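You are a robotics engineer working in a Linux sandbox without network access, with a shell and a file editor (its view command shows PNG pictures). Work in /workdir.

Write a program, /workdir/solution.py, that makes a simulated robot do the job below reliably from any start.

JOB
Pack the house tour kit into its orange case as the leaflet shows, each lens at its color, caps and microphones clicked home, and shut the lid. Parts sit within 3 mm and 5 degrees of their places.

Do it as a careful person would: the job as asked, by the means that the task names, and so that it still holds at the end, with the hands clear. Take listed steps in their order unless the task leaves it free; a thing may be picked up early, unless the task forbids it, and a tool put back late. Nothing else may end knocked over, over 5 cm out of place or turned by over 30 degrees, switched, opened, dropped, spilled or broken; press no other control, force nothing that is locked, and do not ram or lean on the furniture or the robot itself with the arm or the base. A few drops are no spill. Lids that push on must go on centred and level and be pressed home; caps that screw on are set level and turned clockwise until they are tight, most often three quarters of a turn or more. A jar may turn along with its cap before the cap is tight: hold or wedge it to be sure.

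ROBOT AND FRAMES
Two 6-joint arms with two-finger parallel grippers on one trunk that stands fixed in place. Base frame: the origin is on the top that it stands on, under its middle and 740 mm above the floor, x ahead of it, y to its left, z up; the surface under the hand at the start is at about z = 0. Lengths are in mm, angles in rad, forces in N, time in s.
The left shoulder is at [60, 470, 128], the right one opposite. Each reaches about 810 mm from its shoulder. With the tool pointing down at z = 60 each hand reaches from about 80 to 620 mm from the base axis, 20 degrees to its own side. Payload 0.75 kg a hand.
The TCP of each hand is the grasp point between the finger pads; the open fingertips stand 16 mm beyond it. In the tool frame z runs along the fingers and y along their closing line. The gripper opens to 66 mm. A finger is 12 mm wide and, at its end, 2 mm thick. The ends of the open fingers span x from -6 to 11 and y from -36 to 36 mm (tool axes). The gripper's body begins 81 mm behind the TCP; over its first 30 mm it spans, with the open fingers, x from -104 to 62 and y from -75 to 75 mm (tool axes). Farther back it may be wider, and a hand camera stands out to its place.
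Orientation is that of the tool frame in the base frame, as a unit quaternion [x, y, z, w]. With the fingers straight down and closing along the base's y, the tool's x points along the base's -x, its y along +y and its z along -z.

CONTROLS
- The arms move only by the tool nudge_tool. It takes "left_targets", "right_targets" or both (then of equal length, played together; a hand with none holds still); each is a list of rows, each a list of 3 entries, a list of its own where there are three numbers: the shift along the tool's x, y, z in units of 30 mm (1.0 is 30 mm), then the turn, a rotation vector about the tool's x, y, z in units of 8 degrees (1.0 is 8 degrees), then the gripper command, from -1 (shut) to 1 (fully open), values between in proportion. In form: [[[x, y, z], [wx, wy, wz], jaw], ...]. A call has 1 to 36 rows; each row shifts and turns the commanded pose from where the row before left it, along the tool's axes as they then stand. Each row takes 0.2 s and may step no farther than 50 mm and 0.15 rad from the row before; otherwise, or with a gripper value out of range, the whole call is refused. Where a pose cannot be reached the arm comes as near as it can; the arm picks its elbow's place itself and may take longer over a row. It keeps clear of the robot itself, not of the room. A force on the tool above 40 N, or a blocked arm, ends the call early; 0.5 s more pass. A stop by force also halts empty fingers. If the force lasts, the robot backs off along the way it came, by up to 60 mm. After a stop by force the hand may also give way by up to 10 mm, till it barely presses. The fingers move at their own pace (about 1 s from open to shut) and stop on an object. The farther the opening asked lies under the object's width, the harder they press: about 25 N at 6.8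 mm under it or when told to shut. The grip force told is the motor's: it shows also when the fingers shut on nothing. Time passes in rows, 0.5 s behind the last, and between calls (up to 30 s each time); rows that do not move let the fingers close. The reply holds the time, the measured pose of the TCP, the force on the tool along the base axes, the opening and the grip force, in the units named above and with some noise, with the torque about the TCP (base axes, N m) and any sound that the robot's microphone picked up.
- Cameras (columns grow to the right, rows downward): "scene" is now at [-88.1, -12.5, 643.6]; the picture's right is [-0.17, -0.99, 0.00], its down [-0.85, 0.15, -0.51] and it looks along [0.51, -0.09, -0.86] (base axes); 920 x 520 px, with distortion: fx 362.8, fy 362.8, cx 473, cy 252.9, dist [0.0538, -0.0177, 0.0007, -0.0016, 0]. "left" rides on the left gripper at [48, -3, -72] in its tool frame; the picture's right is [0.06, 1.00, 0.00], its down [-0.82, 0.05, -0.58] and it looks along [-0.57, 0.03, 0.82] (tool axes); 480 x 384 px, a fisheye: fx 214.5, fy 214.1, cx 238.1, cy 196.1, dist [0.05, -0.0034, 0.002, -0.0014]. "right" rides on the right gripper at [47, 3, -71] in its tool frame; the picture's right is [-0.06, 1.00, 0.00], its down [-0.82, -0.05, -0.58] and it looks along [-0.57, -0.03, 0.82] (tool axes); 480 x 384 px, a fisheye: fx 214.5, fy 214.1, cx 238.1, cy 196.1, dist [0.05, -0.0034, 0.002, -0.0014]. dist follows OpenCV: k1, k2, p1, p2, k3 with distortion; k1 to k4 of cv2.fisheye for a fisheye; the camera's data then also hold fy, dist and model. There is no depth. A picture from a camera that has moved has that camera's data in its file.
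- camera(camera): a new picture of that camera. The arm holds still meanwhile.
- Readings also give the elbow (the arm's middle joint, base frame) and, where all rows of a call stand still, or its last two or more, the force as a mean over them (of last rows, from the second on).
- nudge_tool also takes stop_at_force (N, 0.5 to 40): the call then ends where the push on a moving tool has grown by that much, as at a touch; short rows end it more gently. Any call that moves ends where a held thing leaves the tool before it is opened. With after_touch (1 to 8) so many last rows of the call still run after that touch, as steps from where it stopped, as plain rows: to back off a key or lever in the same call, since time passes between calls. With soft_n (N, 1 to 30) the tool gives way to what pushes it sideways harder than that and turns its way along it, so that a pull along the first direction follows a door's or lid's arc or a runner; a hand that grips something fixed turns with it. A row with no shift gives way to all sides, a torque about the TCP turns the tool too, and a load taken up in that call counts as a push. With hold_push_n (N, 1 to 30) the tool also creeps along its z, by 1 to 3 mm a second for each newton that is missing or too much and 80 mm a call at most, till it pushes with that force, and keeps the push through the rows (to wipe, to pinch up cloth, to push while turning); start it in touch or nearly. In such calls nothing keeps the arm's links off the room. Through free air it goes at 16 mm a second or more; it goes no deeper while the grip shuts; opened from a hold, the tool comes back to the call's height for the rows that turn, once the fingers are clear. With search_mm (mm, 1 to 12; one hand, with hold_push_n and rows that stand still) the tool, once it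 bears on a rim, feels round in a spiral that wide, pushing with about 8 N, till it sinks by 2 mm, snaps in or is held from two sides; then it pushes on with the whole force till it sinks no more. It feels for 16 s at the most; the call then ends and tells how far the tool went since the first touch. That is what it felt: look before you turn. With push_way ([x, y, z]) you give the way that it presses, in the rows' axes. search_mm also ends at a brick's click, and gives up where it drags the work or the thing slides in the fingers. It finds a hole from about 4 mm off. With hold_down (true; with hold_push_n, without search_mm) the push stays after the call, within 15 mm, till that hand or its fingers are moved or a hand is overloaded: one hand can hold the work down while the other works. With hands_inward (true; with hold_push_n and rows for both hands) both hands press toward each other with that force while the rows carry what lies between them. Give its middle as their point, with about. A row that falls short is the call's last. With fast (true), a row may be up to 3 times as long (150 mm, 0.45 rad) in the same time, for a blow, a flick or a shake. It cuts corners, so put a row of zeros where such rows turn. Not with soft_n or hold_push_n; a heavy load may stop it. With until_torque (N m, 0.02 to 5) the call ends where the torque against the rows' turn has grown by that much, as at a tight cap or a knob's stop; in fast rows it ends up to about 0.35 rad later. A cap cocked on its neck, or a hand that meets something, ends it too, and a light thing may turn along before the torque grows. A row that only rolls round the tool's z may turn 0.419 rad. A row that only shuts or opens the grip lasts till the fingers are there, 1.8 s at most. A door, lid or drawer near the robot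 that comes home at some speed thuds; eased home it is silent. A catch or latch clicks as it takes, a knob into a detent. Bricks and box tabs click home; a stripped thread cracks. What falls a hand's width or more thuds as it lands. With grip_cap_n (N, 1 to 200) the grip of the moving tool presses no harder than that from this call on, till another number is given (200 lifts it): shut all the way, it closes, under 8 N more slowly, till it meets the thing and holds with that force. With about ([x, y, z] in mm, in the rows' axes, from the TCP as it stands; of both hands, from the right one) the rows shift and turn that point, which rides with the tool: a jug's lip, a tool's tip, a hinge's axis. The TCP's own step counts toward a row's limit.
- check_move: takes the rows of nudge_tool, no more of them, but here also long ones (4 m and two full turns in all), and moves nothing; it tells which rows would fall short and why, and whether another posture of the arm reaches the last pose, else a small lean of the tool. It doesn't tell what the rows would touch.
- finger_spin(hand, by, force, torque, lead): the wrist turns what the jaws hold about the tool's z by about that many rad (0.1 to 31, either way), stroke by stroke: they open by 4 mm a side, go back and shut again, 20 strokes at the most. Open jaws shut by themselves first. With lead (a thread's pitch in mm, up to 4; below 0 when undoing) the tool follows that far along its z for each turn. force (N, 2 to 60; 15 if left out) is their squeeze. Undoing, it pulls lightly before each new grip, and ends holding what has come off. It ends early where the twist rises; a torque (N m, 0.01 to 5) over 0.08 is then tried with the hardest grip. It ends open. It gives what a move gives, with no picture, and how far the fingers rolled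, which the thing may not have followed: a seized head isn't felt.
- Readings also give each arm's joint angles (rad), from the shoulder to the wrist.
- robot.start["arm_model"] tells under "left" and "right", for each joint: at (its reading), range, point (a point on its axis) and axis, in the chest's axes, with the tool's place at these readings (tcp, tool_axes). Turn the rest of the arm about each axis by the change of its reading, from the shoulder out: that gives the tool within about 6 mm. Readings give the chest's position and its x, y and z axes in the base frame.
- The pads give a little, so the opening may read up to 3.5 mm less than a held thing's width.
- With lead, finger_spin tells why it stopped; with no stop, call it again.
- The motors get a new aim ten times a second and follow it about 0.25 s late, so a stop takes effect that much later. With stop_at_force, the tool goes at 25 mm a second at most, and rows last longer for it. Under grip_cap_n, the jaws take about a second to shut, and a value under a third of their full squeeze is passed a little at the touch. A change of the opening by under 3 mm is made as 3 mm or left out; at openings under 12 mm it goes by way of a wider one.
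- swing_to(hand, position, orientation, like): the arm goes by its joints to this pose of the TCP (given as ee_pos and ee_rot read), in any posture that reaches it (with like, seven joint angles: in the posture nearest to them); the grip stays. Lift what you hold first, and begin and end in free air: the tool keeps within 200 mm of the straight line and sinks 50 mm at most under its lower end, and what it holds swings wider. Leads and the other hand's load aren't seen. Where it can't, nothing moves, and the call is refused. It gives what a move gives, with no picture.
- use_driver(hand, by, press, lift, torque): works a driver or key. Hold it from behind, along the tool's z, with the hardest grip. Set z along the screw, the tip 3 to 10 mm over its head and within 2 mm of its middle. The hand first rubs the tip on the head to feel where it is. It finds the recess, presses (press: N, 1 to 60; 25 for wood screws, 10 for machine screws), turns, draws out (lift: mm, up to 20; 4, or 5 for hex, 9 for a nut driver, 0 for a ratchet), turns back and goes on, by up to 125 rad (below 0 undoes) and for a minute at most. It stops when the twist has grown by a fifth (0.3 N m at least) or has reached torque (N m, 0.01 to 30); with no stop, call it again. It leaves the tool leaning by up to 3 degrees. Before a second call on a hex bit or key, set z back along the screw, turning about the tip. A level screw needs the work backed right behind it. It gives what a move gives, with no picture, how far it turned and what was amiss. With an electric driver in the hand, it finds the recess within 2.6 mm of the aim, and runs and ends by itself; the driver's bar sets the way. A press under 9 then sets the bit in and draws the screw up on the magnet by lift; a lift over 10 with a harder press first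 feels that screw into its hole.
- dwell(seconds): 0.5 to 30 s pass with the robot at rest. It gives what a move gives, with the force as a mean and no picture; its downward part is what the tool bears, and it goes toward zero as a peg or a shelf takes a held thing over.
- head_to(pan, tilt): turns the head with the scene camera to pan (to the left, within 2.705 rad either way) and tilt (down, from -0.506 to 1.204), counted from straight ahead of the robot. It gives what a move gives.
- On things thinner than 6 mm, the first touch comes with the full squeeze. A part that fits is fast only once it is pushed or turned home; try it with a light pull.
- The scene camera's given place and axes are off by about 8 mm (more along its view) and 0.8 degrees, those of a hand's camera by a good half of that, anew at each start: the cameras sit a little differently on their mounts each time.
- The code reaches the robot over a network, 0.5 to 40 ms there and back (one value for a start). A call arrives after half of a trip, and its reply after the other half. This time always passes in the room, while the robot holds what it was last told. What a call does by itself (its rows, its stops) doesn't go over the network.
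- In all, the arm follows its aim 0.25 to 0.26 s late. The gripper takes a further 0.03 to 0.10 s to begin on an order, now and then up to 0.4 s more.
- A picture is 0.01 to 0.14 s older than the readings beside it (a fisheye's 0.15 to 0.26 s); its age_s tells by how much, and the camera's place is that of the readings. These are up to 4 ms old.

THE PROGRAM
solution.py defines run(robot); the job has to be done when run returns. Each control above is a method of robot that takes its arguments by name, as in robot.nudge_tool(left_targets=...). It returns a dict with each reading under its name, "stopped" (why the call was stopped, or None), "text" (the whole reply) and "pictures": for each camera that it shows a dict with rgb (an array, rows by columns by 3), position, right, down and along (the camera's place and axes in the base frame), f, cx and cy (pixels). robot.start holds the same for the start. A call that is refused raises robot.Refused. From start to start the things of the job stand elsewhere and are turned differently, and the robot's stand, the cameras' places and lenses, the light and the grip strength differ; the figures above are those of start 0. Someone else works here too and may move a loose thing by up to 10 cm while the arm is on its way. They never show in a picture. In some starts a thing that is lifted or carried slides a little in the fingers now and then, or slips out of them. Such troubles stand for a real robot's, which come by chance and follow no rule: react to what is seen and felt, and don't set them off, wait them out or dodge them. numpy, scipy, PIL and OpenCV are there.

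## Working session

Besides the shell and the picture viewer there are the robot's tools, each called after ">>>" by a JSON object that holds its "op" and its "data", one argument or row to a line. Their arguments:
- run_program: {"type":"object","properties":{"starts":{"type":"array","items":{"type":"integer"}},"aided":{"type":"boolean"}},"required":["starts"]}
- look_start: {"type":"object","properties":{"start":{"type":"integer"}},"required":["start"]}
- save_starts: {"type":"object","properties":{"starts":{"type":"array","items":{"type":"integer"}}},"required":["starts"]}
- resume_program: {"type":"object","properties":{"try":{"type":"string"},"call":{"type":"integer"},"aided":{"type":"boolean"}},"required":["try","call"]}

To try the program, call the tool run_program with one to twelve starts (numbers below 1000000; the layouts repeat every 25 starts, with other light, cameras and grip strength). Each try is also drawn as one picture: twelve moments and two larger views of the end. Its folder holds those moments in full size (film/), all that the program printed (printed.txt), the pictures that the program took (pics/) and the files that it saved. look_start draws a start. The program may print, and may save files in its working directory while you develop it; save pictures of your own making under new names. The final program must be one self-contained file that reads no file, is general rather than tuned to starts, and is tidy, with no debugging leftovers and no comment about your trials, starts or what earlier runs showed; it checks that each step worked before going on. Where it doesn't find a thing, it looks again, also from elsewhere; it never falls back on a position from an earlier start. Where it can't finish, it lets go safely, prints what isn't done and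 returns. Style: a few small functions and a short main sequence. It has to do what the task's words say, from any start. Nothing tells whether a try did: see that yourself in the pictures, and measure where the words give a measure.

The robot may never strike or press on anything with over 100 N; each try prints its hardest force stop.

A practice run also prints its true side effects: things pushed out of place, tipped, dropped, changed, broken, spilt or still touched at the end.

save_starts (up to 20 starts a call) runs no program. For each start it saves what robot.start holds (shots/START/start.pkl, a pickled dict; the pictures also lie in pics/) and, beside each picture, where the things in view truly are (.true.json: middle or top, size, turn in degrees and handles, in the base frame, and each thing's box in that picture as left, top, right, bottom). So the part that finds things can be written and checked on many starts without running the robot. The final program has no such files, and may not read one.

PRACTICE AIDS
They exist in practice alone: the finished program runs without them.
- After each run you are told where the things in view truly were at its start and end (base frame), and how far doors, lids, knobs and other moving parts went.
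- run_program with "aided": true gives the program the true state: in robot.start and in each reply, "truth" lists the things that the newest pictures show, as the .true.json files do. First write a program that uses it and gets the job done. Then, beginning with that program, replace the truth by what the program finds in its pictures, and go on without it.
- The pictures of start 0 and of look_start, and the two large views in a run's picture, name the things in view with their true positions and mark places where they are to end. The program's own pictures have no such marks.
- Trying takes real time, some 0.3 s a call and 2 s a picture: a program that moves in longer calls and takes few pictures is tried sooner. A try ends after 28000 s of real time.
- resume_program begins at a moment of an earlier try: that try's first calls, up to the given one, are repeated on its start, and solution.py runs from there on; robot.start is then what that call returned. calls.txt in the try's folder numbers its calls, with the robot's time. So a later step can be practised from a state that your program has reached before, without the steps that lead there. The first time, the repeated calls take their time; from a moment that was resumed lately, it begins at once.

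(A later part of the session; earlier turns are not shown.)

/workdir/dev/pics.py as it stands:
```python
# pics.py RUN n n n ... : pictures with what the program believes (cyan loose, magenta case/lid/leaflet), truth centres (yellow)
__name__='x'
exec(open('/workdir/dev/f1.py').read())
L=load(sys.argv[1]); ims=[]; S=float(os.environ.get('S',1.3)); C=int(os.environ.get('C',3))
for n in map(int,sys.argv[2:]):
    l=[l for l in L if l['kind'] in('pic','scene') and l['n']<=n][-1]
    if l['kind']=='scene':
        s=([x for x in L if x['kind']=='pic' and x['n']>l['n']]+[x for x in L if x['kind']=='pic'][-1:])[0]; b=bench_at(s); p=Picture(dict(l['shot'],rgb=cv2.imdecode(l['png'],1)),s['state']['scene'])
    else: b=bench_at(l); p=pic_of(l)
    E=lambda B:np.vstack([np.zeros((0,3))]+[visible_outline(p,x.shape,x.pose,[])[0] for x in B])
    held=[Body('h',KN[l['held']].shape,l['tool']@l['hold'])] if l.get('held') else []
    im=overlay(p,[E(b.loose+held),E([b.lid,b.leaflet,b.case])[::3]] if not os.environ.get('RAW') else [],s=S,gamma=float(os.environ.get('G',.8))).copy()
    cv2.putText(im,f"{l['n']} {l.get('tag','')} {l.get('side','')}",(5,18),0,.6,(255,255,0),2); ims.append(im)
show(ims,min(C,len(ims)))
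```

```bash
cd /workdir; sed -n 609,765p runs/031_start279/say.txt | cut -c1-230; cat dev/log.sh
```

```text
[711] grip 23.8 22.8 [-0.8  0.7  0.3 -0.  -0.  -0.5]
[714]   case 0 0.85 [-0.3  1.2  1.4]
[714]   case 9 0.85 [-0.3  1.2  1.4]
[716]   case 0 0.84 [ 0.1  0.1 -0.7]
[716]   case 9 0.84 [ 0.1  0.1 -0.7]
[717]    home [-1.  -0.6  0.5]
[718]    home [-0.2  1.2  1. ]
[719]    home [-0.1  0.9 -0.1]
[720]    home [-0.7  0.2  0.7]
[721]    home [0.4 0.6 0.3]
[722]    home [ 0.3  0.3 -0.1]
[722] OFFER (0, 0) [-0.3  0.4  4.9  0.1  0.1 -0.2] T -0.6 2.3 z22.0 yaw 0 tilt 0
[723]    sink 2.5 [ 0.   0.4 -2.1] -0.8 
[724]    sink 5.0 [ 0.1  0.2 -4.5] 0.2 
[725]    sink 7.5 [ 0.   0.2 -6.9] -0.1 
[726]    sink 10.0 [-0.1  0.  -7.9] 6.3 
[726] MISSED [-0.4  0.3 -3.1 -0.   0.1 -0.2] T -0.6 2.3 z14.0 yaw -1 tilt 0
[729]   case 0 0.84 [ 0.4 -0.2  0.4]
[729]   case 9 0.84 [ 0.4 -0.2  0.4]
[730]    home [0.2 0.1 1.7]
[730] OFFER (0, 0) [-0.1  0.2  6.7  0.2  0.2 -0.3] T 0.4 2.1 z24.0 yaw 0 tilt 0
[731]    sink 2.5 [-0.1  0.2 -3.1] 0.2 
[732]    sink 5.0 [ 0.4  0.8 -5.7] 0.4 
[733]    sink 7.5 [ 0.2  0.7 -7.9] -0.3 
[734]    sink 10.0 [  0.3   0.7 -10. ] -1.7 
[735]    sink 12.5 [  0.3   0.7 -10.1] 6.8 
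[735] MISSED [-0.6  0.5 -3.3  0.   0.1 -0.1] T -0.6 2.3 z14.0 yaw 0 tilt 0
[738]   case 0 0.84 [-0.2 -0.  -0.3]
[738]   case 9 0.84 [-0.2 -0.  -0.3]
[739]    home [-0.6  0.2  1.4]
[740]    home [-1.1 -1.4 -0.8]
[741]    home [0.1 2.  1.4]
[742]    home [-0.1  0.6  0.8]
[742] OFFER (1.2, 0) [-0.6  1.2  5.8  0.   0.1 -0. ] T -0.6 2.3 z23.0 yaw 0 tilt 0
[743]    sink 2.5 [ 0.   0.4 -3.2] -0.2 
[744]    sink 5.0 [-0.1 -0.1 -6.2] 0.6 
[745]    sink 7.5 [-0.3 -0.  -7.6] 1.5 
[746]    sink 10.0 [-0.   0.1 -9.1] 4.5 
[747]    sink 12.5 [ 0.   0.2 -9.1] 12.2 
[747] MISSED [-0.9  1.1 -3.2 -0.3  0.2 -0.5] T -0.4 3.3 z14.0 yaw -1 tilt 0
[750]   case 0 0.85 [ 0.  -0.3 -0.3]
[750]   case 9 0.85 [ 0.  -0.3 -0.3]
[751]    home [1.  0.7 1.1]
[752]    home [ 0.1  0.2 -0.6]
[752] OFFER (-1.2, 0) [-0.1 -1.   4.4 -0.1 -0.   0. ] T 0.2 1.1 z21.0 yaw 0 tilt 0
[753]    sink 2.5 [-0.1 -0.4 -2.2] 0.2 
[754]    sink 5.0 [ 0.1  0.2 -5.4] 0.5 
[755]    sink 7.5 [-0.4 -0.4 -7.2] 0.1 
[756]    sink 10.0 [-0.7  0.4 -8.4] 3.1 
[757]    sink 12.5 [ -0.8   0.4 -11.2] 0.5 
[758]    sink 15.0 [ -0.5   0.4 -13.5] 0.1 
[759]    sink 17.5 [ -0.7   0.8 -16.2] 0.6 
[760]    sink 20.0 [ -0.8   0.5 -18.3] -1.0 
[761]    sink 22.5 [ -0.7   0.2 -20.2] 2.8 
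[762]    sink 24.7 [ -0.7   0.3 -20.5] 9.9 
[762] IN [ -0.8  -1.7 -16.1  -0.4   0.4  -0.3] T -0.0 0.1 z1.0 yaw -1 tilt 1
[763]    sink 2.5 [0.  0.  0.1] 10.6 
[764]    sink 5.0 [ 0.2  0.3 -0.6] 11.5 
[765]    sink 7.5 [ 0.2  0.3 -0.8] 14.2 
[766]    sink 10.0 [ 0.2  0.5 -0.9] 20.0 
[766] BOTTOM -3.0 False T -1.0 0.3 z0.0 yaw -1 tilt 1
[767] HEARD heard: snap
[769] SITS 0.71 [0.5 0.1 0. ] T -0.0 0.1 z0.0 yaw -1 tilt 0
[771]   case 0 0.88 [ 0.1 -0.2 -0.6]
[771]   case 9 0.88 [ 0.1 -0.2 -0.6]
[773]    home [ 0.1 -0.8  1.6]
[774]    sink 3.5 [ 0.1  0.5 -3.7] 0.0 
[775]    sink 7.0 [-0.1  0.7 -7. ] -0.8 
[776]    sink 10.5 [ 0.3  0.8 -9.7] -0.4 
[777]    sink 14.0 [  0.2   0.4 -14. ] 0.7 
[778]    sink 17.5 [  0.1   1.3 -14. ] 5.7 
[779]    sink 21.0 [  0.2   1.4 -14.2] 13.8 
[780]    sink 24.5 [  0.3   1.2 -14.2] 17.8 
[781]    sink 28.0 [  0.4   1.3 -14.3] 25.4 
[781] PRESSED 1.33 4
[784]   case 0 0.94 [-0.1  0.   0.3]
[784]   case 9 0.94 [-0.1  0.   0.3]
[786]    home [0.6 0.1 0.3]
[787]    sink 3.5 [-0.  -0.  -3.6] 0.3 
[788]    sink 7.0 [ 0.1  0.6 -7.2] 0.2 
[789]    sink 10.5 [  0.5   0.6 -10. ] 0.4 
[790]    sink 14.0 [  0.2   0.1 -13.1] 3.0 
[791]    sink 17.5 [  0.3   0.9 -13.2] 6.7 
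[792]    sink 21.0 [  0.3   0.9 -13.6] 12.7 
[793]    sink 24.5 [  0.4   0.9 -13.7] 19.5 
[794]    sink 28.0 [  0.4   0.8 -13.6] 23.0 
[795]    sink 31.5 [  0.4   1.1 -13.6] 29.8 
[796]    sink 35.0 [  0.3   1.  -13.6] 34.3 
[796] PRESSED 0.75 4
[797] PRINT Setback: the microphone does not sit in its place.
[801] survey 0.92 [-0.2  0.1 -0.2  0.2  0.2  0.1]
[801] stock 1 []
[804] stock 0 [('microphone', 0.88, 'E -1 -1 -0 y-5')]
[804] inspected microphone 0.88 E -1 -1 -0 y-5
[808]   case 0 0.75 [ 0.6 -0.1 -0.4]
[808]   case 9 0.75 [ 0.6 -0.1 -0.4]
[808]   case 36 0.76 [ 0.6 -0.1 -0.4]
[811]   case 0 0.87 [-0.6 -0.1  0.2]
[811]   case 9 0.87 [-0.6 -0.1  0.2]
[811] stray 0.45 [ -0.4 -45.5  69.9] [ 0.  0. -1.] E!lens cap 3 7 20 y28 TILT
[814]   case 0 0.78 [0.6 0.3 0.6]
[814]   case 9 0.78 [0.6 0.3 0.6]
[814]   case 36 0.78 [0.6 0.3 0.6]
[814] stray 0.49 [ 65.6 -49.7  45.9] [0. 0. 1.] E -1 -0 0 y2
[817]   case 0 0.84 [-0.1 -0.8 -0.2]
[817]   case 9 0.84 [-0.1 -0.8 -0.2]
[817] stray 0.42 [ 65.4 -46.4  49.4] [0.1 0.1 1. ] E 3 0 4 y3
[817] CLEAR microphone right 27.38 20 E 3 0 4 y3
[821]   case 0 0.72 [-0.3  0.1 -0.1]
[821]   case 9 0.68 [-0.4  0.3 -0.2]
[821]   case 36 0.68 [-0.4  0.4 -0.2]
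[822]    home [ 1.1  0.7 -1.6]
[823]    home [ 1.2  0.5 -1.1]
[824]    sink 4.5 [ 0.3  0.4 -4.8] 0.9 
[825]    sink 9.0 [ 0.2  0.3 -8.8] 1.0 
[826]    sink 10.2 [  0.2   0.6 -10.1] 0.3 
[828] grip 13.8 13.2 [ 0.6  1.6 -0.4 -0.  -0.2 -0.4]
[832]    home [4.3 1.3 4.8]
[833]    home [3.4 1.1 4.5]
[834]    home [3.4 0.1 4.7]
[835]    home [3.6 0.5 4.4]
[836]    home [2.2 1.2 4. ]
[837]    home [1.2 0.7 4. ]
[838]    home [1.9 0.7 3.3]
[839]    sink 2.0 [ 0.7  0.1 -0. ] 0.4 
[840]    sink 4.0 [ 1.6  0.6 -1. ] 0.8 
[841]    sink 6.0 [ 2.5  0.9 -2.2] 3.2 
[842] PRINT Setback: the right arm was stopped: stopped in row 1 (right hand): the force on the tool passed its limit at 42 N (the readings are from after the stop); the commanded pose is now the measured one.
[847] survey 0.92 [-0.8  0.1 -0.3  0.   0.3  0. ]
[847] stock 1 []
[849] HEARD heard: pop | stops so far: 1, the hardest at 42 N
[849]    home [4.1 1.4 5. ]
[850]    home [3.8 1.6 4.7]
[851]    home [2.4 0.9 4.5]
[852]    home [0.9 1.  4.3]
[853]    home [3.4 0.9 4.2]
[854]    home [1.8 0.1 4.3]
[855]    home [ 2.7 -0.1  4.1]
[856] PRINT Setback: the right arm was stopped: stopped in row 1 (right hand): the force on the tool passed its limit at 40 N (the readings are from after the stop); the commanded pose is now the measured one.
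[861] survey 0.92 [-0.8  0.1 -0.3  0.   0.3  0. ]
[861] stock 1 []
[863]    home [-3.7 -2.3 -8.6]
[864]    home [-1.6 -2.2 -7. ]
[865]    home [-2.1 -0.3 -3.2]
[866]    home [-0.  -0.1 -1.1]
[867]    sink 2.0 [ 0.2  0.1 -2.6] 1.4 stops so far: 2, the hardest at 42 N
[868]    sink 4.0 [ 0.4  0.1 -4.7] 1.6 stops so far: 2, the hardest at 42 N
[869]    sink 6.0 [ 0.4  0.4 -6.5] 0.4 stops so far: 2, the hardest at 42 N
[870]    sink 8.0 [ 0.1 -0.1 -7.4] 4.8 stops so far: 2, the hardest at 42 N
[870] put down [ 0.  -0.2  0.5]
[875] stock 1 [('microphone', 0.66, 'E -0 1 -1 y1')]
[875] inspected microphone 0.66 E -0 1 -1 y1
[878] way up 0.82 [1.91, -0.06] [-0.5 -0.9  0. ] E -1 -1 -0 y-5
[878] MOVE microphone right 23.8 via 45 1529.7
[881] examine 0.77 2.5 E 0 1 -1 y-1
[882]    home [ 1.  -0.1 -2. ]
[883]    sink 4.5 [ 1.   0.5 -3.9] -0.6 stops so far: 2, the hardest at 42 N
#!/bin/bash
# log.sh RUN FROM TO [level]  : level 0 = main lines, 2 = all
f=$(ls -d /workdir/runs/$1*|head -1)/say.txt
awk -v a=$2 -v b=$3 -v l=${4:-0} '{n=substr($1,2)+0; if(n>=a&&n<=b){ s=$0; sub(/^\[[0-9]+\] /,"",s); match(s,/^ */); if(RLENGTH<=l){gsub(/ +/," ");gsub(/\[ /,"[");gsub(/\. /," ");gsub(/\.\]/,"]"); print substr($0,1,230)}}}' $f
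```

```bash
cd /workdir; cat src/50_arm* src/30_kit*
```

```text
# ---------------------------------------------------------------- the arms

JOINT_LOW = np.array([-0.85, -1.7, 0.45, -2.9, 0.35, -2.95])
JOINT_HIGH = np.array([1.33, 1.17, 3.02, 2.9, 2.12, 2.95])
PARKED = np.array([-0.1, -0.45, 1.75, 0.0, 1.8, 0.0])
FRICTION_LAG = np.array([3, 14, 5, 3, 2, 3]) * 1e-3
USUAL_SAG = np.array([0, -8, -14, 0, 2, 0]) * 1e-3
DOWN = turn(Y, 180 * DEG)               # fingers down, the hand's camera toward -x
OPEN = 66.0
FINGER_EDGES = np.array([[(8.6, 0.5, 16.6), (-1.2, -0.1, 15.1)],        # y counts from the pad
                         [(-1.2, -0.1, 15.1), (-25.3, 6.73, -50.0)],
                         [(8.6, 0.5, 16.6), (18.03, 22.06, -32.0)]])
FINGER_HULL = np.array([(8.6, 0.5, 16.6), (-1.2, -0.1, 15.1), (-40, 11, -90), (-30, 80, -80),
                        (22, 31, -52), (22, 70, -60)])


def arm_frames(sign, joints):
    """Frames at the shoulder, the elbow and the TCP; sign is 1 for the right arm, else -1."""
    waist, shoulder, elbow, roll, pitch, spin = np.moveaxis(joints, -1, 0)
    upper = shift(60, -470 * sign, 127.8) @ turn(Z, sign * waist) @ turn(Y, shoulder)
    fore = upper @ shift(59.6, 0, 300) @ turn(Y, elbow)
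    wrist = fore @ shift(z=300) @ turn(Z, sign * roll) @ turn(Y, pitch) @ turn(Z, sign * spin)
    return upper, fore, wrist @ shift(z=199.7)


def arm_joints(sign, tool):
    """The joint angles that put the TCP at a pose (or a stack of poses); NaN out of reach."""
    x, y, z = np.moveaxis(origin(tool) - 199.7 * tool[..., :3, Z] - (60, -470 * sign, 127.8), -1, 0)
    upper, kink, radius = np.hypot(59.6, 300), np.arctan2(59.6, 300), np.hypot(x, y)
    cosine = (radius ** 2 + z ** 2 - upper ** 2 - 300 ** 2) / (2 * upper * 300)
    bend = np.arccos(np.where(abs(cosine) <= 1, cosine, np.nan))
    shoulder = np.arctan2(radius, z) - np.arctan2(300 * np.sin(bend), upper + 300 * np.cos(bend)) - kink
    waist, elbow = np.arctan2(y, x), bend + kink
    hand = turn(Y, -shoulder - elbow) @ turn(Z, -waist) @ tool
    return np.stack([sign * waist, shoulder, elbow, sign * np.arctan2(hand[..., Y, Z], hand[..., X, Z]),
                     np.arccos(hand[..., Z, Z].clip(-1, 1)),
                     sign * np.arctan2(hand[..., Z, Y], -hand[..., Z, X])], -1)


def effort(joints, others):
    """Roughly how far (mm) the hand travels between postures."""
    return length((others - joints) * (400, 400, 300, 250, 250, 200))


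def finger_points(points, opening):
    """Points given for one finger, from its pad, on both fingers in the tool frame."""
    one = points + (0, opening / 2, 0)
    return np.stack([one, one * (1, -1, 1)])


class Arm:
    """One arm, moved by its joints. Its joint angles are the readings plus calibrated offsets."""

    def __init__(self, robot, side):
        self.robot, self.side, self.sign = robot, side, 1 if side == "right" else -1
        self.offsets = np.zeros(6)
        self.mount = (shift(47, 2.8 * self.sign, -71.3) @ turn(Z, 3.45 * DEG * self.sign)
                      @ turn(Y, -35 * DEG) @ turn(Z, 90 * DEG))
        self.read(robot.start)
        self.aim = self.readings.copy()                     # where the motors are told to go
        self.sag = USUAL_SAG.copy()                         # aim minus reading, apart from friction
        self.unloaded = self.force                          # the force that is read in free air
        self.jaw = OPEN
        self.shunned = []                                   # postures in which something went wrong
        self.clicks = 0                                     # how many were heard while it moved
        self.held = None                                    # the part in the hand
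        self.held_width = OPEN                              # the opening when it was gripped
        self.hold = None                                    # its pose in the tool frame

    def read(self, reply):
        """Take in a reply; the TCP's reading is the finer one and trims those of the joints."""
        angles, place = np.delete(reply[self.side + "_joint angles"], 2), reply[self.side + "_ee_pos"]
        trim = solve(lambda trim: (origin(arm_frames(self.sign, angles + trim)[2]) - place) / 0.1,
                     np.full(6, 7e-4), outlier=np.inf, rounds=1)
        self.readings = angles + trim
        self.opening = reply[self.side + "_grip_width"]
        self.force = reply[self.side + "_wrist_force"][Z]

    @property
    def joints(self):
        return self.readings + self.offsets

    @property
    def tool(self):
        return arm_frames(self.sign, self.joints)[2]

    def slack(self, joints):
        """How far each joint is from the ends of its range."""
        return np.minimum(joints - self.offsets - JOINT_LOW, JOINT_HIGH - joints + self.offsets)

    def joints_for(self, tool):
        """Joint angles for a pose (or a stack of poses) of the TCP; NaN beyond the joints' range."""
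        joints = arm_joints(self.sign, tool)
        return np.where((self.slack(joints) > 0).all(-1, keepdims=True), joints, np.nan)

    def rows_to(self, aim, pace):
        """Rows for nudge_tool that take the aim straight through joint space, pace mm at a time."""
        for count in itertools.count(1):
            tools = arm_frames(self.sign, np.linspace(self.aim, aim, count + 1))[2]
            steps = untwist(inverse(tools[:-1]) @ tools[1:])
            if length(steps[:, :3]).max() <= pace and length(steps[:, 3:]).max() < 0.145:
                break
        self.aim = aim
        jaw = 2 * self.jaw / OPEN - 1
        return [[(step[:3] / 30).tolist(), (step[3:] / (8 * DEG)).tolist(), jaw] for step in steps]

    def send(self, rows):
        for first in range(0, len(rows), 36):
            reply = self.robot.nudge_tool(**{self.side + "_targets": rows[first:first + 36]})
            self.read(reply)
            self.clicks += "snap" in reply["text"] or "click" in reply["text"]
            if 'heard' in reply['text']: say('HEARD', extra(reply['text']))  #DBG
            if reply["stopped"]:
                self.aim = self.readings.copy()
                raise Setback(f"the {self.side} arm was stopped: {reply['stopped']}")
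            if "out of reach" in reply["text"]:
                self.aim = self.readings + self.sag
                say('REACH', extra(reply['text']), self.readings * 57.3)  #DBG
                raise Setback(f"the {self.side} arm fell short")

    def follow(self, path, pace=45.0, rest=2):
        """Go through the joint angles of the path, aiming ahead by what friction and weight hold back."""
        last, aims = self.readings, [self.aim]
        for goal in np.asarray(path) - self.offsets:
            lead = self.sag + np.sign(goal - last) * (abs(goal - last) > 0.003) * FRICTION_LAG
            aims += [last + lead] * bool((abs(last + lead - aims[-1]) > 0.008).any()) + [goal + lead]
            last = goal
        way = effort(aims[-2], aims[-1])
        easing = [aims[-1] + (aims[-2] - aims[-1]) * left / way for left in (10, 4, 1.4) if left < 0.8 * way]
        aims = aims[1:-1] + easing + aims[-1:] * (1 + rest)
        self.send([row for aim in aims for row in self.rows_to(aim, pace)])
        self.sag += 0.5 * (last - self.readings).clip(-0.015, 0.015)
        self.unloaded = self.force

    def swing(self, aim):
        """Tell the motors outright to go to an aim, which is then known exactly."""
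        tool = arm_frames(self.sign, aim)[2]
        self.read(self.robot.swing_to(hand=self.side, position=origin(tool).tolist(),
                                      orientation=Rotation.from_matrix(tool[:3, :3]).as_quat().tolist(),
                                      like=np.insert(aim, 2, 0).tolist()))
        self.aim = aim

    def slide(self, goal):
        """Take the TCP straight to a pose near by."""
        six = untwist(inverse(self.tool) @ goal)
        count = 1 + int(length(six[:3]) / 20 + length(six[3:]) / 0.1)
        path = arm_joints(self.sign, self.tool @ twist(np.linspace(six / count, six, count)))
        if np.isnan(path).any() or abs(np.diff(np.vstack([self.joints, path]), axis=0)).max() > 1:
            raise Setback(f"the {self.side} arm cannot go straight on")
        self.follow(path, 20.0, rest=1)

    def rise(self, height):
        """Lift the hand straight up; where it cannot reach, the shoulder does the rest."""
        count, path = 1 + int(height / 15), [self.joints]
        for joints in self.joints_for(shift(z=np.linspace(height / count, height, count)) @ self.tool):
            reached = abs(joints - path[-1]).max() < 0.5
            path.append(joints if reached else path[-1] - (0, height / count / 500, 0, 0, 0, 0))
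        self.follow(path[1:], 20.0, rest=1)

    def home_in(self, goal, point, within):
        """Come down on a pose in short strokes, until a point of the tool frame is within mm of its place."""
        stroke = arm_joints(self.sign, np.array([shift(z=15) @ goal, goal]))
        if np.isnan(stroke).any():
            raise Setback(f"the {self.side} arm cannot reach")
        for _ in range(7):
            self.follow(stroke, 12.0, rest=0)
            miss = (apply(self.tool, point[None]) - apply(goal, point[None]))[0]
            say('   home', miss)  #DBG
            if length(miss[:2]) < within and abs(miss[Z]) < 3:
                break
            within *= 1.1
        if length(miss) > 8:
            raise Setback(f"the {self.side} arm does not get to its goal")

    def sink(self, height, force, step=2.5):
        """Lower the TCP step by step to a height; stop where it bears with the force, or at a click."""
        start, lead, ordered, clicks = self.tool, self.aim - self.joints, 0.0, self.clicks
        while self.tool[Z, 3] > height + 0.8:
            ordered += np.clip(self.tool[Z, 3] - height, 1.2, step)
            joints = arm_joints(self.sign, shift(z=-ordered) @ start)
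            if np.isnan(joints).any():
                raise Setback(f"the {self.side} arm cannot reach")
            self.send(self.rows_to(joints + lead, 10))
            say('   sink', round(ordered, 1), origin(self.tool) - origin(start), round(self.force - self.unloaded, 1), extra(self.robot.last['text']))  #DBG
            held_back = ordered - start[Z, 3] + self.tool[Z, 3]
            if self.force - self.unloaded > force or held_back > 8 + force or self.clicks > clicks:
                break

    def grip(self, opening):
        """Move the fingers; gives the opening at which they come to rest."""
        self.jaw = float(np.clip(opening, 0, OPEN))
        for _ in range(4):
            before = self.opening
            self.send(self.rows_to(self.aim, 1))
            if abs(self.opening - self.jaw) < 1.5 or abs(self.opening - before) < 0.4:
                break
        return self.opening

    def look(self):
        """A picture of the hand's camera, blind where the fingers are."""
        shot = self.robot.camera(camera=self.side)["pictures"][self.side]
        picture = Picture(shot, self.tool @ self.mount)
        picture.fingers = np.zeros_like(picture.blind)
        for hull in finger_points(FINGER_HULL, self.opening):
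            lines = np.linspace(hull[:, None], hull[None], 12).reshape(-1, 3)
            pixels = picture.project(apply(self.tool, lines)).astype(np.int32)
            cv2.fillConvexPoly(picture.fingers, cv2.convexHull(pixels), 1)
        picture.fingers[340:] = 1
        picture.blind |= cv2.dilate(picture.fingers, np.ones((7, 7), np.uint8))
        return picture
# ---------------------------------------------------------------- the kit, as the leaflet shows it
# The case's frame: origin under its middle, x to the right, y toward the hinge.

PINCH = np.array([3.5, 0.0, 15.0])      # middle of the fingertips' line of contact, tool frame
AT_PINCH = shift(*PINCH)
FOAM = 36.0
HINGE = shift(0, 93, FOAM)
LID_OPEN = 105 * DEG
FACING_FRONT = turn(X, 90 * DEG)        # its z looks along -y
FACING_BACK = turn(Z, 180 * DEG) @ FACING_FRONT
LENS_HOLES = (-105, -50, 5)

POCKETS = [
    *(circle(35, x, -48) for x in LENS_HOLES),
    rectangle(73, 39, 85, -48), rectangle(67, 23, 22, 8), rectangle(35, 14, -105, 4), rectangle(35, 14, -55, 4),
    np.array([(-116.5, 37.5), (-33, 37.5), (-33, 41.2), (-3.3, 41.2),
              (-3.3, 62.8), (-33, 62.8), (-33, 66.5), (-116.5, 66.5)]),
    np.array([(65.5, 38.5), (98.3, 38.5), (98.3, 29.2), (122.2, 29.2),
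              (122.2, 38.5), (124.5, 38.5), (124.5, 65.5), (65.5, 65.5)])]
LABELS = [*(rectangle(40, 9, x, -75) for x in LENS_HOLES), rectangle(40, 9, 85, -76),
          rectangle(40, 9, 22, -12), rectangle(50, 9, -80, -12), rectangle(50, 9, 95, 74.5),
          rectangle(50, 9, -75, 75)]
FOAM_TOP = Shape(*(mark(outline, FOAM, None) for outline in
                   [rectangle(280, 180), rectangle(270, 170), *POCKETS, *LABELS]))
FOAM_BLOCK = Prism(rectangle(280, 180), 0, FOAM, None)
FOAM_BLOCK.edges = FOAM_BLOCK.edges[:0]             # it only hides what is sunk in it
CASE = Shape(Prism(rectangle(280, 180), 0, FOAM, "orange"), mark(rectangle(272, 172), FOAM, "grey"))
LID = Shape(Prism(rectangle(280, 180, 0, -93), 24, 28, "orange"),
            *(Prism(rectangle(4, 180, x, -93), 0, 24, "orange") for x in (-138, 138)),
            *(Prism(rectangle(272, 4, 0, y), 0, 24, "orange") for y in (-5, -181)),
            Prism(rectangle(60, 17, 0, -191.5), 18, 22, "dark"))
LEANING = turn(X, 63 * DEG)
LEAFLET = Shape(Prism(rectangle(420, 297, 0, 148.5), -5, 0, "white", frame=LEANING))
LEAFLET_FOOT = Shape(Prism(rectangle(420, 100, 0, 50), -1, 0, "white", frame=LEANING),
                     *(mark(rectangle(78, 48, x, 52), 0, "orange", LEANING) for x in (-153, -27, 122)))
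LEAFLET_STAND = Shape(Prism(rectangle(424, 188, 0, 98), 0, 10, None), Prism(rectangle(424, 110, 0, 115), 0, 110, None))
WALL = Shape(Prism(rectangle(2000, 100, 0, 50), 0, 900, None))


def lid_pose(case_pose, angle):
    return case_pose @ HINGE @ turn(X, -np.asarray(angle))


OPEN_CASE = Shape(*CASE.prisms, *(plate.placed(lid_pose(np.eye(4), LID_OPEN)) for plate in LID.prisms))


class Kind:
    """A sort of part. Its frame has its origin under its first prism and, when packed, the case's axes.

    It looks the same after each of its spins, and can lie on the table in each of its rests, of which
    one is the usual one. Its stripe, if it has one, tells its top from its foot.
    A grip is a pose of the tool in its frame; the fingertips go bite deep beside it, and
    keep aside from its middle by so much along x.
    """

    def __init__(self, name, prisms, stripe=None, spins=1, bite=10.0, aside=0.0, usual=0):
        self.name, self.shape, block = name, Shape(*prisms), prisms[0]
        self.size, self.middle, self.round = 2 * block.half, origin(block.middle), block.round
        self.stripe, self.usual = stripe, usual
        self.centre = (self.shape.low + self.shape.high) / 2
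        self.spins = turn(Z, np.arange(spins) * 360 / spins * DEG)
        self.rests = [shift(z=-apply(face, self.shape.corners)[:, Z].min()) @ face for face in
                      [*turn(X, np.array([0, -90, 180, 90]) * DEG), *turn(Y, np.array([90, -90]) * DEG)]]
        self.rests = np.array(self.rests[:3 if self.round else 6]) @ shift(*-self.middle * (1, 1, 0))
        self.rests[:, :2, 3] -= apply(self.rests, self.middle[None])[:, 0, :2]
        grips = []
        for axis, hand in ((X, turn(Z, 90 * DEG)), (Y, np.eye(4)), (Z, turn(X, 90 * DEG))):
            if self.size[axis] < 60 and not (self.round and axis == Y):
                sideways = [other for other in (X, Y, Z) if other != axis and (other == Z or not self.round)]
                pinches = [np.zeros(3), *(sign * (block.half - bite) * np.eye(3)[other]
                                          for other in sideways for sign in (1, -1))]
                pinches = [pinch + (aside * (axis != X and not pinch[X]), 0, 0) for pinch in pinches]
                for pinch, flip, pitch in itertools.product(pinches, (0, 180), range(0, 360, 15)):
                    pose = shift(*self.middle + pinch) @ hand @ turn(Y, pitch * DEG) @ turn(Z, flip * DEG)
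                    grips.append((pose @ shift(*-PINCH), self.size[axis], length(pinch[:2]),
                                  ((block.half + pinch * np.sign(pose[:3, Z])) / (abs(pose[:3, Z]) + 1e-6)).min()))
        self.grips, self.widths, levers, bites = (np.array(each) for each in zip(*grips))
        self.awkwardness = self.widths / 40 + levers / 10 + np.maximum(9 - bites, 0) / 2

    def stands_round(self, pose):
        return self.round and abs(pose[Z, Z]) > 0.9

    def lies_as_usual(self, pose):
        return ((self.rests[self.usual] @ self.spins)[:, Z, :3] @ pose[Z, :3]).max() > 0.9


def lens(colour, height):
    prisms = [Prism(circle(34), 0, height, "dark", 1.2), Prism(circle(34.1), height - 20, height - 10, colour),
              mark(circle(28.8), height, colour), mark(circle(21.9), height, "glass"),
              mark(circle(9.5), height, "navy")]
    return Kind(colour + " lens", prisms, Stripe(map(circle, (17, 25.3, 31.5)), height), 24)


ALONG_X = turn(Z, 90 * DEG) @ FACING_FRONT
BLUE_LENS, GREEN_LENS, RED_LENS = lens("blue", 34), lens("green", 30), lens("red", 42)
CAP = Kind("cap", [Prism(circle(38.8), 0, 12, "dark", 1.2)], Stripe(map(circle, (21, 26, 31)), 12), 24, bite=8.0)
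BATTERY = Kind("battery", [Prism(rectangle(34, 13), 0, 40, "yellow", 1.4)],
               Stripe(bars(26, (27.5, 32.6, 37.5)), 6.5, FACING_FRONT), 2)
LIGHT = Kind("light", [Prism(rectangle(66, 22), 0, 42, "dark", 1.0),
                       mark(rectangle(60, 36.5, 0, 21), 11, "white", FACING_FRONT)],
             Stripe(bars(36, (21, 28.5, 37)), 11, FACING_BACK))
CAMERA = Kind("camera", [Prism(rectangle(58, 26), 0, 42, "teal", 1.0), mark(circle(8, -17, 0), 42, "red"),
                         Prism(circle(22, 15, 26), 13, 22, "dark", frame=FACING_FRONT),
                         mark(rectangle(51, 34, 0, 21), 13, "dark", FACING_BACK)],
              Stripe(bars(2, (-8, 0, 8)), 42, shift(-17)), aside=-8.0)
TRIPOD = Kind("tripod", [Prism(rectangle(81.6, 27.6), 0, 27.8, "dark", 1.5),
                         Prism(circle(11.5, 0, 14), 41, 49, "dark", frame=ALONG_X),
                         Prism(circle(20, 0, 14), 49, 65, "grey", 0.5, frame=ALONG_X)], bite=9.0)
CHARGER = Kind("charger", [Prism(rectangle(72, 38), 0, 26, "white", 0.3),
                           *(mark(rectangle(25, 15, x), 26, "dark") for x in (-18.5, 18.5))],
               Stripe(bars(50, (-13, 0, 13)), 26), 2, bite=7.0)
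MIC = Kind("microphone", [Prism(rectangle(23.8, 13.8), 0, 27.8, "dark", 1.4),
                          *(mark(circle(4, 0, 22.5), 7, "cyan", face) for face in (FACING_FRONT, FACING_BACK))],
           Stripe(bars(2, (18.5, 22.5, 26)), 7, FACING_FRONT), 2, bite=8.0, usual=1)

# A part's foot goes in at the height rim of the case's frame, and sinks by depth.
Place = collections.namedtuple("Place", "kind x y rim depth clicks")
PLACES = [
    Place(TRIPOD, -74.75, 52, FOAM, 16, False), Place(CAMERA, 95, 52, FOAM, 26, False),
    Place(LIGHT, 22, 8, FOAM, 26, False), *(Place(BATTERY, x, 4, FOAM, 25, False) for x in (-105, -55)),
    *(Place(kind, x, -48, FOAM, kind.size[Z] - 16, False)
      for kind, x in zip((BLUE_LENS, GREEN_LENS, RED_LENS), LENS_HOLES)),
    *(Place(CAP, x, -48, 52, 8, True) for x in LENS_HOLES),
    Place(CHARGER, 85, -48, FOAM, 16, False), *(Place(MIC, x, -48, 46, 14, True) for x in (66.5, 103.5))]
KINDS = list(dict.fromkeys(place.kind for place in PLACES))


def seat_of(place, lift=0.0):
    """The pose of a packed part in the case's frame, lifted from there."""
    return shift(place.x, place.y, place.rim - place.depth + lift)


class Part(Body):
    """A loose part, how well it matched a picture and from where that was taken."""

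    def __init__(self, kind, quality, pose, eye=None):
        super().__init__(kind.name, kind.shape, pose)
        self.kind, self.quality, self.eye = kind, quality, eye
        self.checked = False            # whether it was seen from close by, and which way it faces

    @property
    def centre(self):
        return apply(self.pose, self.kind.centre[None])[0]

    @property
    def vague(self):
        return self.quality < 0.76 and not self.checked

    def overlaps(self, other):
        """Whether another part takes up the same spot of the table, or of the picture that showed this one."""
        outlines = [cv2.convexHull(np.float32(apply(part.pose, part.shape.corners)[:, :2])) for part in (self, other)]
        return (cv2.intersectConvexConvex(*outlines)[0] > 0.2 * min(map(cv2.contourArea, outlines))
                or other.hides(self.centre[None], self.eye)[0] or self.hides(other.centre[None], self.eye)[0])
```

```bash
cd /workdir; dev/log.sh 031_start283 0 2000 0 | grep -v -E "^\[[0-9]+\] (left|right) 0\.|stock|inspected|OFFER|IN |examine" | cut -c1-200 | awk 'NR<=22 || /Setback|SLIDE|slid|lid|lowest|tab|survey|PRESSED|HEARD|FAILED|Not done/' | tail -70; cat runs/031_start283/printed.txt | tail; ls runs/031_start283 | head -20
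```

```text
[6] case 0.9 [357 -82.3 0 ]
[6] leaflet [516 270.5 0 ]
[35] leaflet [488.3 256.3 0 ]
[39] MOVE tripod left 27.6 via 15 119.5
[49] grip 27.6 27.5 [-0.6 -0.3 0.1 -0.1 0.1 -0.6]
[54] put down [-2.6 -0.9 7.1]
[56] MOVE tripod right 27.6 packs 15 149.1
[69] grip 27.6 27.5 [-0.4 0.8 0.2 -0.1 0.2 0 ]
[86] BOTTOM -0.5 False T 1.8 0.0 z0.0 yaw 0 tilt 14
[89] SITS 0.55 [0.1 -0.4 2.1] T 1.8 0.0 z0.0 yaw 0 tilt 12
[92] MOVE camera right 58.0 packs 0 206.6
[103] grip 58.0 57.5 [0 1.4 -0.6 -0.3 -0.1 0.1]
[123] BOTTOM -1.0 False T -0.7 0.1 z0.0 yaw 0 tilt 0
[126] SITS 0.68 [-0.3 -0.2 -1 ] T -0.7 0.1 z0.0 yaw 0 tilt 0
[129] MOVE light right 22.0 packs 0 255.3
[140] grip 22.0 21.1 [0.9 -0.9 -1.4 0.3 0.2 -0.1]
[163] BOTTOM -1.6 False T 0.1 0.2 z0.0 yaw 0 tilt 0
[166] SITS 0.74 [0.1 0.1 -2.4] T 0.1 0.2 z0.0 yaw 0 tilt 0
[169] MOVE battery right 13.0 packs 15 303.1
[179] grip 13.0 11.9 [0.4 -0.7 0.6 0.4 0.1 0.2]
[200] BOTTOM 0.9 False T -0.5 -0.6 z0.0 yaw 0 tilt 0
[203] SITS 1.0 [-1.7 -0 0.2] T -0.5 -0.6 z0.0 yaw 0 tilt 0
[205] survey 0.89 [-1 0.8 0.9 -0.1 0.3 0 ]
[212] SLIDE [25 -75 -0 0 0 29.8] right 22.0
[239] slid [1.1 7.7 0.8 0 0.3 -13.6]
[436] HEARD heard: snap
[463] HEARD heard: snap
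[496] HEARD heard: snap
[585] HEARD heard: snap
[668] HEARD heard: snap
[670] lowest 3 7.34 right
[673] lid 0.59 [-0 -0.8 2 ]
[680] PRINT Setback: the grip missed the lid's tab.
[684] survey 0.91 [-1 8 0.7 0.1 0.1 -1.5]
[684] lowest 3 7.1 right
[687] lid 0.24 [-0 0 -0]
[698] lid [2.4 1.7 -2.2] 59.2
[701] left tab 5 [12.2 -22.4 226.5]
[702] PRINT Setback: the right arm was stopped: stopped in row 7 (right hand): the held thing left the tool; the commanded pose is now the measured one.
[706] survey 0.69 [-259.6 421.5 0 0 0 11.1]
[706] PRINT Setback: no hand can swing the lid.
[707] survey 0.69 [-0 -0 0 0 0 -0.2]
[707] PRINT Setback: no hand can swing the lid.
[707] PRINT Not done: no hand can swing the lid The lid is not shut; still to be packed: nothing.
Setback: the grip missed the lid's tab.
Setback: the right arm was stopped: stopped in row 7 (right hand): the held thing left the tool; the commanded pose is now the measured one.
Setback: no hand can swing the lid.
Setback: no hand can swing the lid.
Not done: no hand can swing the lid. The lid is not shut; still to be packed: nothing.
707 calls 1102 s 2091 real 122 cpu 270 MB
calls.txt
film
film.png
log.pkl
pics
printed.txt
say.txt
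solution.py
```

```bash
cd /workdir; dev/log.sh 031_start285 0 2000 0 | grep -v -E "^\[[0-9]+\] (left|right) 0\.|OFFER|IN " | cut -c1-220 | head -120
```

```text
[6] case 0.9 [349.5 -35.4 0 ]
[6] leaflet [516.2 350.2 0 ]
[36] leaflet [506.8 351.6 0 ]
[36] stock 0 [('tripod', 0.91, 'E -0 8 -0 y-1'), ('charger', 0.92, 'E 4 4 0 y-1'), ('cap', 0.95, 'E -0 3 0 y0'), ('cap', 0.95, 'E 0 6 0 y0'), ('cap', 0.95, 'E -2 4 0 y0'), ('battery', 0.93, 'E 2 3 0 y2'), ('battery', 0.9
[40] stock 11 [('tripod', 0.82, 'E -2 8 -1 y-0'), ('green lens', 0.75, 'E 0 5 0 y0')]
[40] inspected tripod 0.82 E -2 8 -1 y-0
[40] MOVE tripod left 27.6 packs 0 122.8
[43] examine 0.78 0.7 E -2 7 -1 y0
[51] grip 27.6 27.2 [-0.2 0.5 0.5 0.1 0.1 0.1]
[67] MISSED [0.6 0.4 -2.1 0 0 -0.1] T 3.5 0.2 z15.0 yaw 0 tilt 0
[84] BOTTOM -1.9 False T 2.4 -0.6 z0.0 yaw 0 tilt 0
[87] SITS 0.87 [-0.2 0.3 -0.2] T 2.4 -0.6 z0.0 yaw 0 tilt 0
[97] PRESSED 1.6 0
[100] survey 0.9 [0.2 0.7 0.3 0 -0 -0 ]
[100] stock 11 [('green lens', 0.76, 'E 0 5 0 y0')]
[100] search [510 -30 12]
[103] stock 11 [('green lens', 0.76, 'E 0 5 0 y0')]
[103] search [480 90 12]
[107] stock 11 [('green lens', 0.76, 'E 0 5 0 y0')]
[107] search [450 -60 12]
[107] search [600 90 12]
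[110] stock 11 [('green lens', 0.76, 'E 0 5 0 y0')]
[110] search [600 -180 12]
[114] stock 11 [('green lens', 0.76, 'E 0 5 0 y0')]
[114] search [-60 -30 12]
[117] stock 11 [('green lens', 0.76, 'E 0 5 0 y0')]
[121] stock 11 [('green lens', 0.78, 'E -2 3 -1 y0')]
[121] inspected green lens 0.78 E -2 3 -1 y0
[125] stock 11 [('light', 0.83, 'E 2 3 0 y-0')]
[125] inspected light 0.83 E 2 3 -0 y-0
[129] stock 11 [('blue lens', 0.83, 'E -1 1 -1 y0')]
[129] inspected blue lens 0.83 E -1 1 -1 y0
[133] stock 11 [('microphone', 0.87, 'E 2 2 -0 y1')]
[133] inspected microphone 0.87 E 2 2 -0 y1
[136] stock 11 [('microphone', 0.89, 'E 3 3 -0 y1')]
[136] inspected microphone 0.89 E 3 3 -0 y1
[140] stock 11 [('red lens', 0.79, 'E -1 3 -1 y0')]
[140] inspected red lens 0.79 E -1 3 -1 y0
[144] stock 11 [('charger', 0.84, 'E 3 3 0 y1')]
[144] inspected charger 0.83 E 2 4 1 y0
[144] PRINT Setback: no camera is to be found.
[148] survey 0.9 [0.2 0.7 0.3 0 -0 -0 ]
[148] stock 12 []
[149] survey 0.9 [0.2 0.8 0.3 0 -0 -0 ]
[149] stock 12 []
[149] search [510 -30 12]
[152] stock 12 []
[152] search [450 60 12]
[156] stock 12 []
[156] search [450 -60 12]
[160] stock 11 [('battery', 0.96, 'E 2 4 -0 y-0')]
[160] inspected battery 0.96 E 2 4 -0 y-0
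[163] stock 11 [('battery', 0.79, 'E 2 3 -0 y1')]
[163] inspected battery 0.79 E 2 3 -0 y1
[167] stock 11 [('cap', 0.83, 'E -4 3 0 y0')]
[167] inspected cap 0.83 E -4 3 0 y0
[170] stock 11 [('cap', 0.89, 'E -1 4 0 y0')]
[170] inspected cap 0.89 E -1 4 0 y0
[173] stock 11 [('cap', 0.87, 'E -2 4 0 y0')]
[173] inspected cap 0.87 E -2 4 0 y0
[173] search [600 -210 12]
[177] stock 12 [('camera', 0.64, 'E 3 3 0 y-5')]
[181] stock 12 [('camera', 0.74, 'E 1 6 -0 y-1')]
[181] inspected camera 0.74 E 1 6 -0 y-1
[181] SLIDE [-25 -75 0 0 0 44.8] right 28.0
[209] slid [5.2 -1.3 0.3 0.1 -0.1 -10.7]
[209] MOVE camera right 58.0 via 45 495.4
[212] examine 0.29 97.8 E -62 -16 -0 y2
[212] PRINT Setback: the camera is not where it was seen.
[216] survey 0.91 [0.3 -0.2 -0.1 -0.1 0.1 0.1]
[216] stock 12 [('camera', 0.74, 'E -62 -16 -0 y2')]
[219] stock 12 [('camera', 0.83, 'E 1 6 0 y5')]
[222] stock 12 [('camera', 0.83, 'E 1 5 0 y5')]
[222] inspected camera 0.82 E 2 6 -0 y1
[222] MOVE camera right 26.0 FETCH 45 526.2
[225] examine 0.87 1.5 E 1 5 -1 y1
[232] grip 26.0 61.5 [-0.5 0.3 0.5 -0 -0.2 0 ]
[234] PRINT Setback: the right arm was stopped: stopped in row 10 (right hand): the held thing left the tool; the commanded pose is now the measured one.
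[239] survey 0.91 [0.3 -0.2 -0.1 -0.1 0.1 0.1]
[239] stock 12 [('camera', 0.87, 'E 1 5 -0 y-178')]
[242] stock 12 [('camera', 0.86, 'E 3 4 -1 y-179')]
[242] inspected camera 0.86 E 3 4 -1 y-179
[245] way up 0.91 [0.0, -0.06] [0.5 -0.8 -0 ] E 3 4 -1 y-179
[245] MOVE camera right 42.0 via 15 583.3
[248] examine 0.84 0.7 E 3 5 -0 y-179
[257] grip 42.0 41.1 [0.7 1 0.2 -0.3 0.3 -0.2]
[266] put down [0.8 1.6 0.3]
[271] way up 0.92 [0.64, 0.0] [-0 -1 -0] E 2 3 -0 y-179
[271] MOVE camera right 58.0 via 45 622.8
[274] examine 0.79 1.4 E 2 6 -0 y-180
[283] grip 58.0 57.5 [-0.2 1 -0.2 -0.4 0.1 0.2]
[289] put down [1.7 0.6 6.2]
[294] way up 0.92 [1.6, 0.0] [0 0 1] E 1 3 0 y1
[294] MOVE camera right 58.0 packs 30 658.3
[297] examine 0.87 1.8 E 4 5 -0 y1
[304] grip 58.0 57.5 [0.5 0.7 -0.7 -0 -0.4 -0 ]
[327] BOTTOM -1.6 False T -0.2 0.6 z0.0 yaw -1 tilt 0
[330] SITS 0.7 [0.2 1.8 -0.6] T -0.2 0.6 z0.0 yaw -1 tilt 0
[330] MOVE light right 22.0 packs 0 702.5
[333] examine 0.83 1.3 E 2 4 -1 y-1
[341] grip 22.0 21.1 [0.4 -0.8 -0.7 -0.1 -0.1 -0.1]
[365] BOTTOM -2.5 False T 0.6 0.5 z0.0 yaw 0 tilt 0
[368] SITS 0.71 [-1.7 -0.1 -3 ] T 0.6 0.5 z0.0 yaw 0 tilt 0
[368] MOVE battery right 13.0 packs 30 747.4
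[371] examine 0.65 1.5 E 2 3 -1 y1
[379] grip 13.0 11.9 [-0.5 0 -0.2 0.1 0.2 0.2]
[400] BOTTOM -1.0 False T 0.3 0.2 z2.0 yaw 0 tilt 0
[403] SITS 0.97 [-0.6 0.6 -2.1] T -0.4 -0.5 z0.0 yaw 0 tilt 0
[403] MOVE battery right 13.0 packs 15 787.6
[406] examine 0.52 1.4 E 2 3 -0 y1
[406] PRINT Setback: the battery is not where it was seen.
[410] survey 0.89 [-0.3 0.2 0.2 -0 0.2 -0 ]
[410] stock 10 []
[413] stock 9 [('battery', 0.86, 'E 2 3 -1 y0')]
[413] inspected battery 0.86 E 2 3 -1 y0
[413] MOVE battery right 13.0 packs 15 809.5
[416] examine 0.58 0.3 E 2 3 -1 y0
[423] grip 13.0 11.9 [-0.6 0.4 -0.2 0.2 -0.6 -0.2]
[446] BOTTOM -1.1 False T -0.2 0.2 z0.0 yaw 0 tilt 0
[449] SITS 0.97 [-2.9 0.1 -2.8] T -0.2 0.2 z0.0 yaw 0 tilt 0
```

```bash
cd /workdir; dev/log.sh 031_start283 39 92 3 | cut -c1-200; grep -n camera runs/031_start283/calls.txt | head -30 | cut -c1-100 | tail -12
```

```text
[39] stock 12 [('tripod', 0.85, 'E -5 0 -1 y-0')]
[39] inspected tripod 0.85 E -5 0 -1 y-0
[39] MOVE tripod left 27.6 via 15 119.5
[42] examine 0.82 0.6 E -5 0 -1 y-0
[43] home [0.4 -0.4 -0.7]
[44] sink 4.5 [0.2 0.1 -5.1] 0.4 
[45] sink 9.0 [-0.2 0.4 -8.7] -0.2 
[46] sink 13.5 [0.3 0.2 -13.6] 0.1 
[47] sink 15.2 [0.3 0.1 -15.5] 1.4 
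[49] grip 27.6 27.5 [-0.6 -0.3 0.1 -0.1 0.1 -0.6]
[52] home [-2.5 -0.8 2 ]
[53] sink 2.0 [-0 -0.2 -1.6] 0.8 
[54] sink 4.0 [-0.1 -0.1 -3.9] 4.2 
[54] put down [-2.6 -0.9 7.1]
[56] MOVE tripod right 27.6 packs 15 149.1
[60] examine 0.72 5.3 E -7 -0 -13 y1
[61] home [0.6 -1.8 -1.5]
[62] home [0.8 1.9 -1.7]
[63] home [0.2 -0.1 -0 ]
[64] sink 4.5 [0.1 -0.1 -3.6] 1.4 
[65] sink 9.0 [-0.3 -0.4 -9.3] 0.6 
[66] sink 13.5 [-0.3 -0.4 -14.3] 1.4 
[67] sink 15.2 [-0.6 -0.7 -15.7] 0.6 
[69] grip 27.6 27.5 [-0.4 0.8 0.2 -0.1 0.2 0 ]
[72] case 0 0.87 [-1 -0.1 -0.3]
[72] case 9 0.87 [-1 -0.1 -0.3]
[74] case 0 0.9 [0.1 0.2 -0.1]
[74] case 9 0.9 [0.1 0.2 -0.1]
[75] home [0.3 0.7 1.7]
[76] home [-0 -0.7 1.8]
[77] home [-0.2 0.4 1.3]
[77] OFFER (0, 0) [-0.4 -0.3 6.3 -0.1 0 0.2] T 2.9 -0.8 z22.0 yaw 0 tilt 14
[78] sink 2.5 [0.4 0.3 -2.8] -0.6 
[79] sink 5.0 [0.3 0 -5.2] -0.4 
[80] sink 7.5 [0.4 0.1 -8.1] -1.2 
[81] sink 10.0 [0.2 0 -10.6] -1.1 
[82] sink 12.5 [0.3 0.1 -14.6] -1.5 
[83] sink 15.0 [0.8 0.7 -15.4] 0.0 
[84] sink 17.5 [0.8 0.6 -17.2] -2.1 
[85] sink 20.0 [0.9 0.9 -20.2] 0.5 
[86] sink 22.5 [0.9 0.7 -22.8] 7.4 
[86] IN [-1.3 0.5 -16.5 -0.1 0 0.2] T 1.8 0.0 z0.0 yaw 0 tilt 14
[86] BOTTOM -0.5 False T 1.8 0.0 z0.0 yaw 0 tilt 14
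[89] SITS 0.55 [0.1 -0.4 2.1] T 1.8 0.0 z0.0 yaw 0 tilt 12
[92] stock 11 [('camera', 0.89, 'E -2 -0 -1 y0')]
[92] inspected camera 0.89 E -2 -0 -1 y0
[92] MOVE camera right 58.0 packs 0 206.6
72:72 181.1 s camera
74:74 182.7 s camera
89:89 199.8 s camera
92:92 206.6 s camera
95:95 216.7 s camera
106:106 232.3 s camera
108:108 234.5 s camera
126:126 250.4 s camera
129:129 255.3 s camera
132:132 261.4 s camera
143:143 275.3 s camera
145:145 276.9 s camera
```

View /workdir/runs/031_start283/film.png

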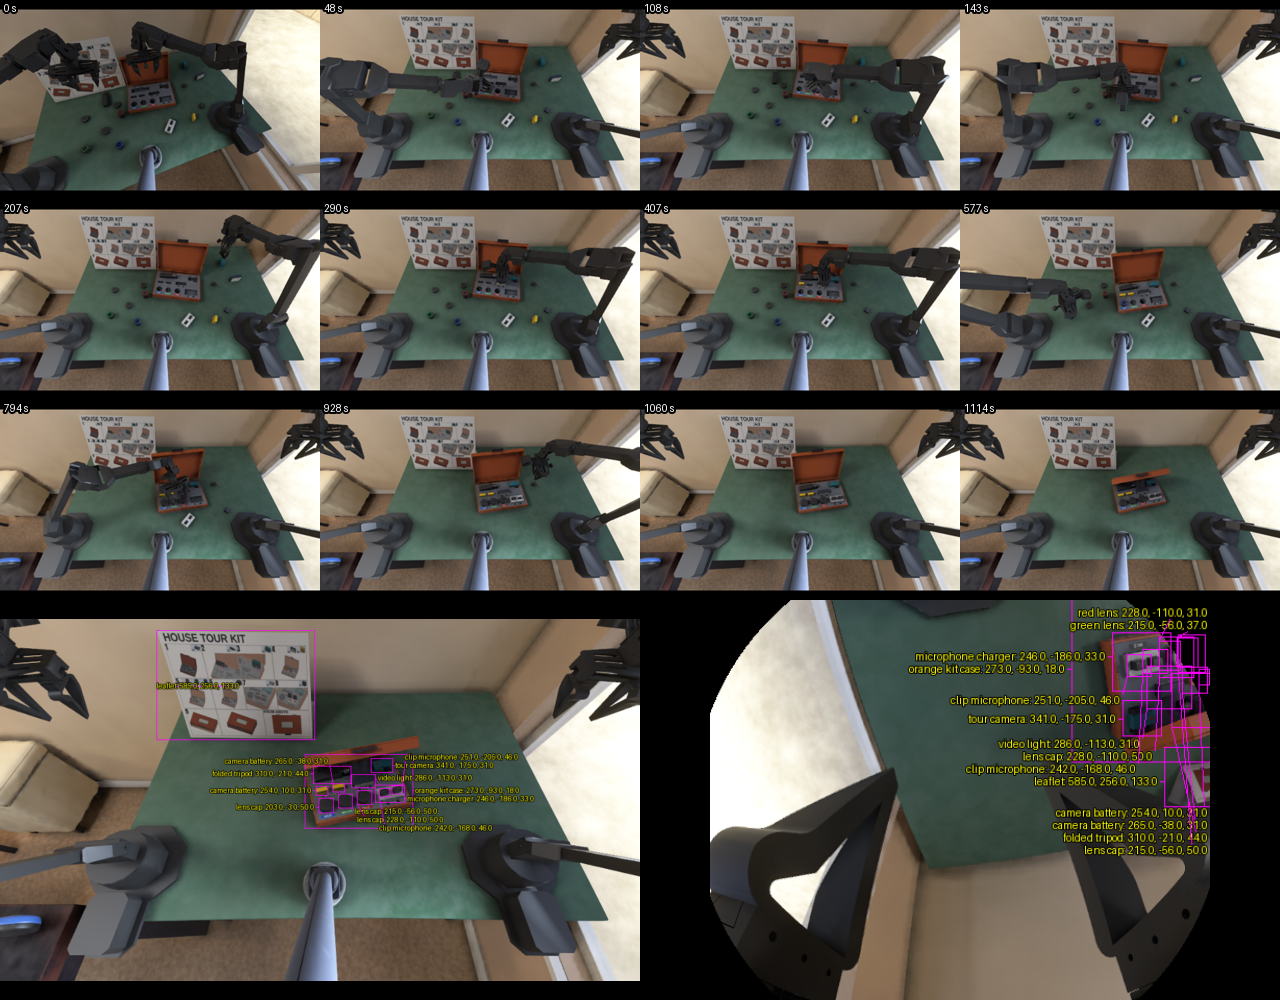

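```bash
cd /workdir; grep -n camera runs/031_start283/calls.txt | sed -n 14,22p; S=1 C=3 python3 dev/pics.py 031_start283 42 60 72 89 673 687
```

```text
33:33 92.1 s camera
35:35 96.8 s camera
39:39 119.6 s camera
42:42 130.1 s camera
60:60 162.5 s camera
72:72 181.1 s camera
74:74 182.7 s camera
89:89 199.8 s camera
92:92 206.6 s camera
```

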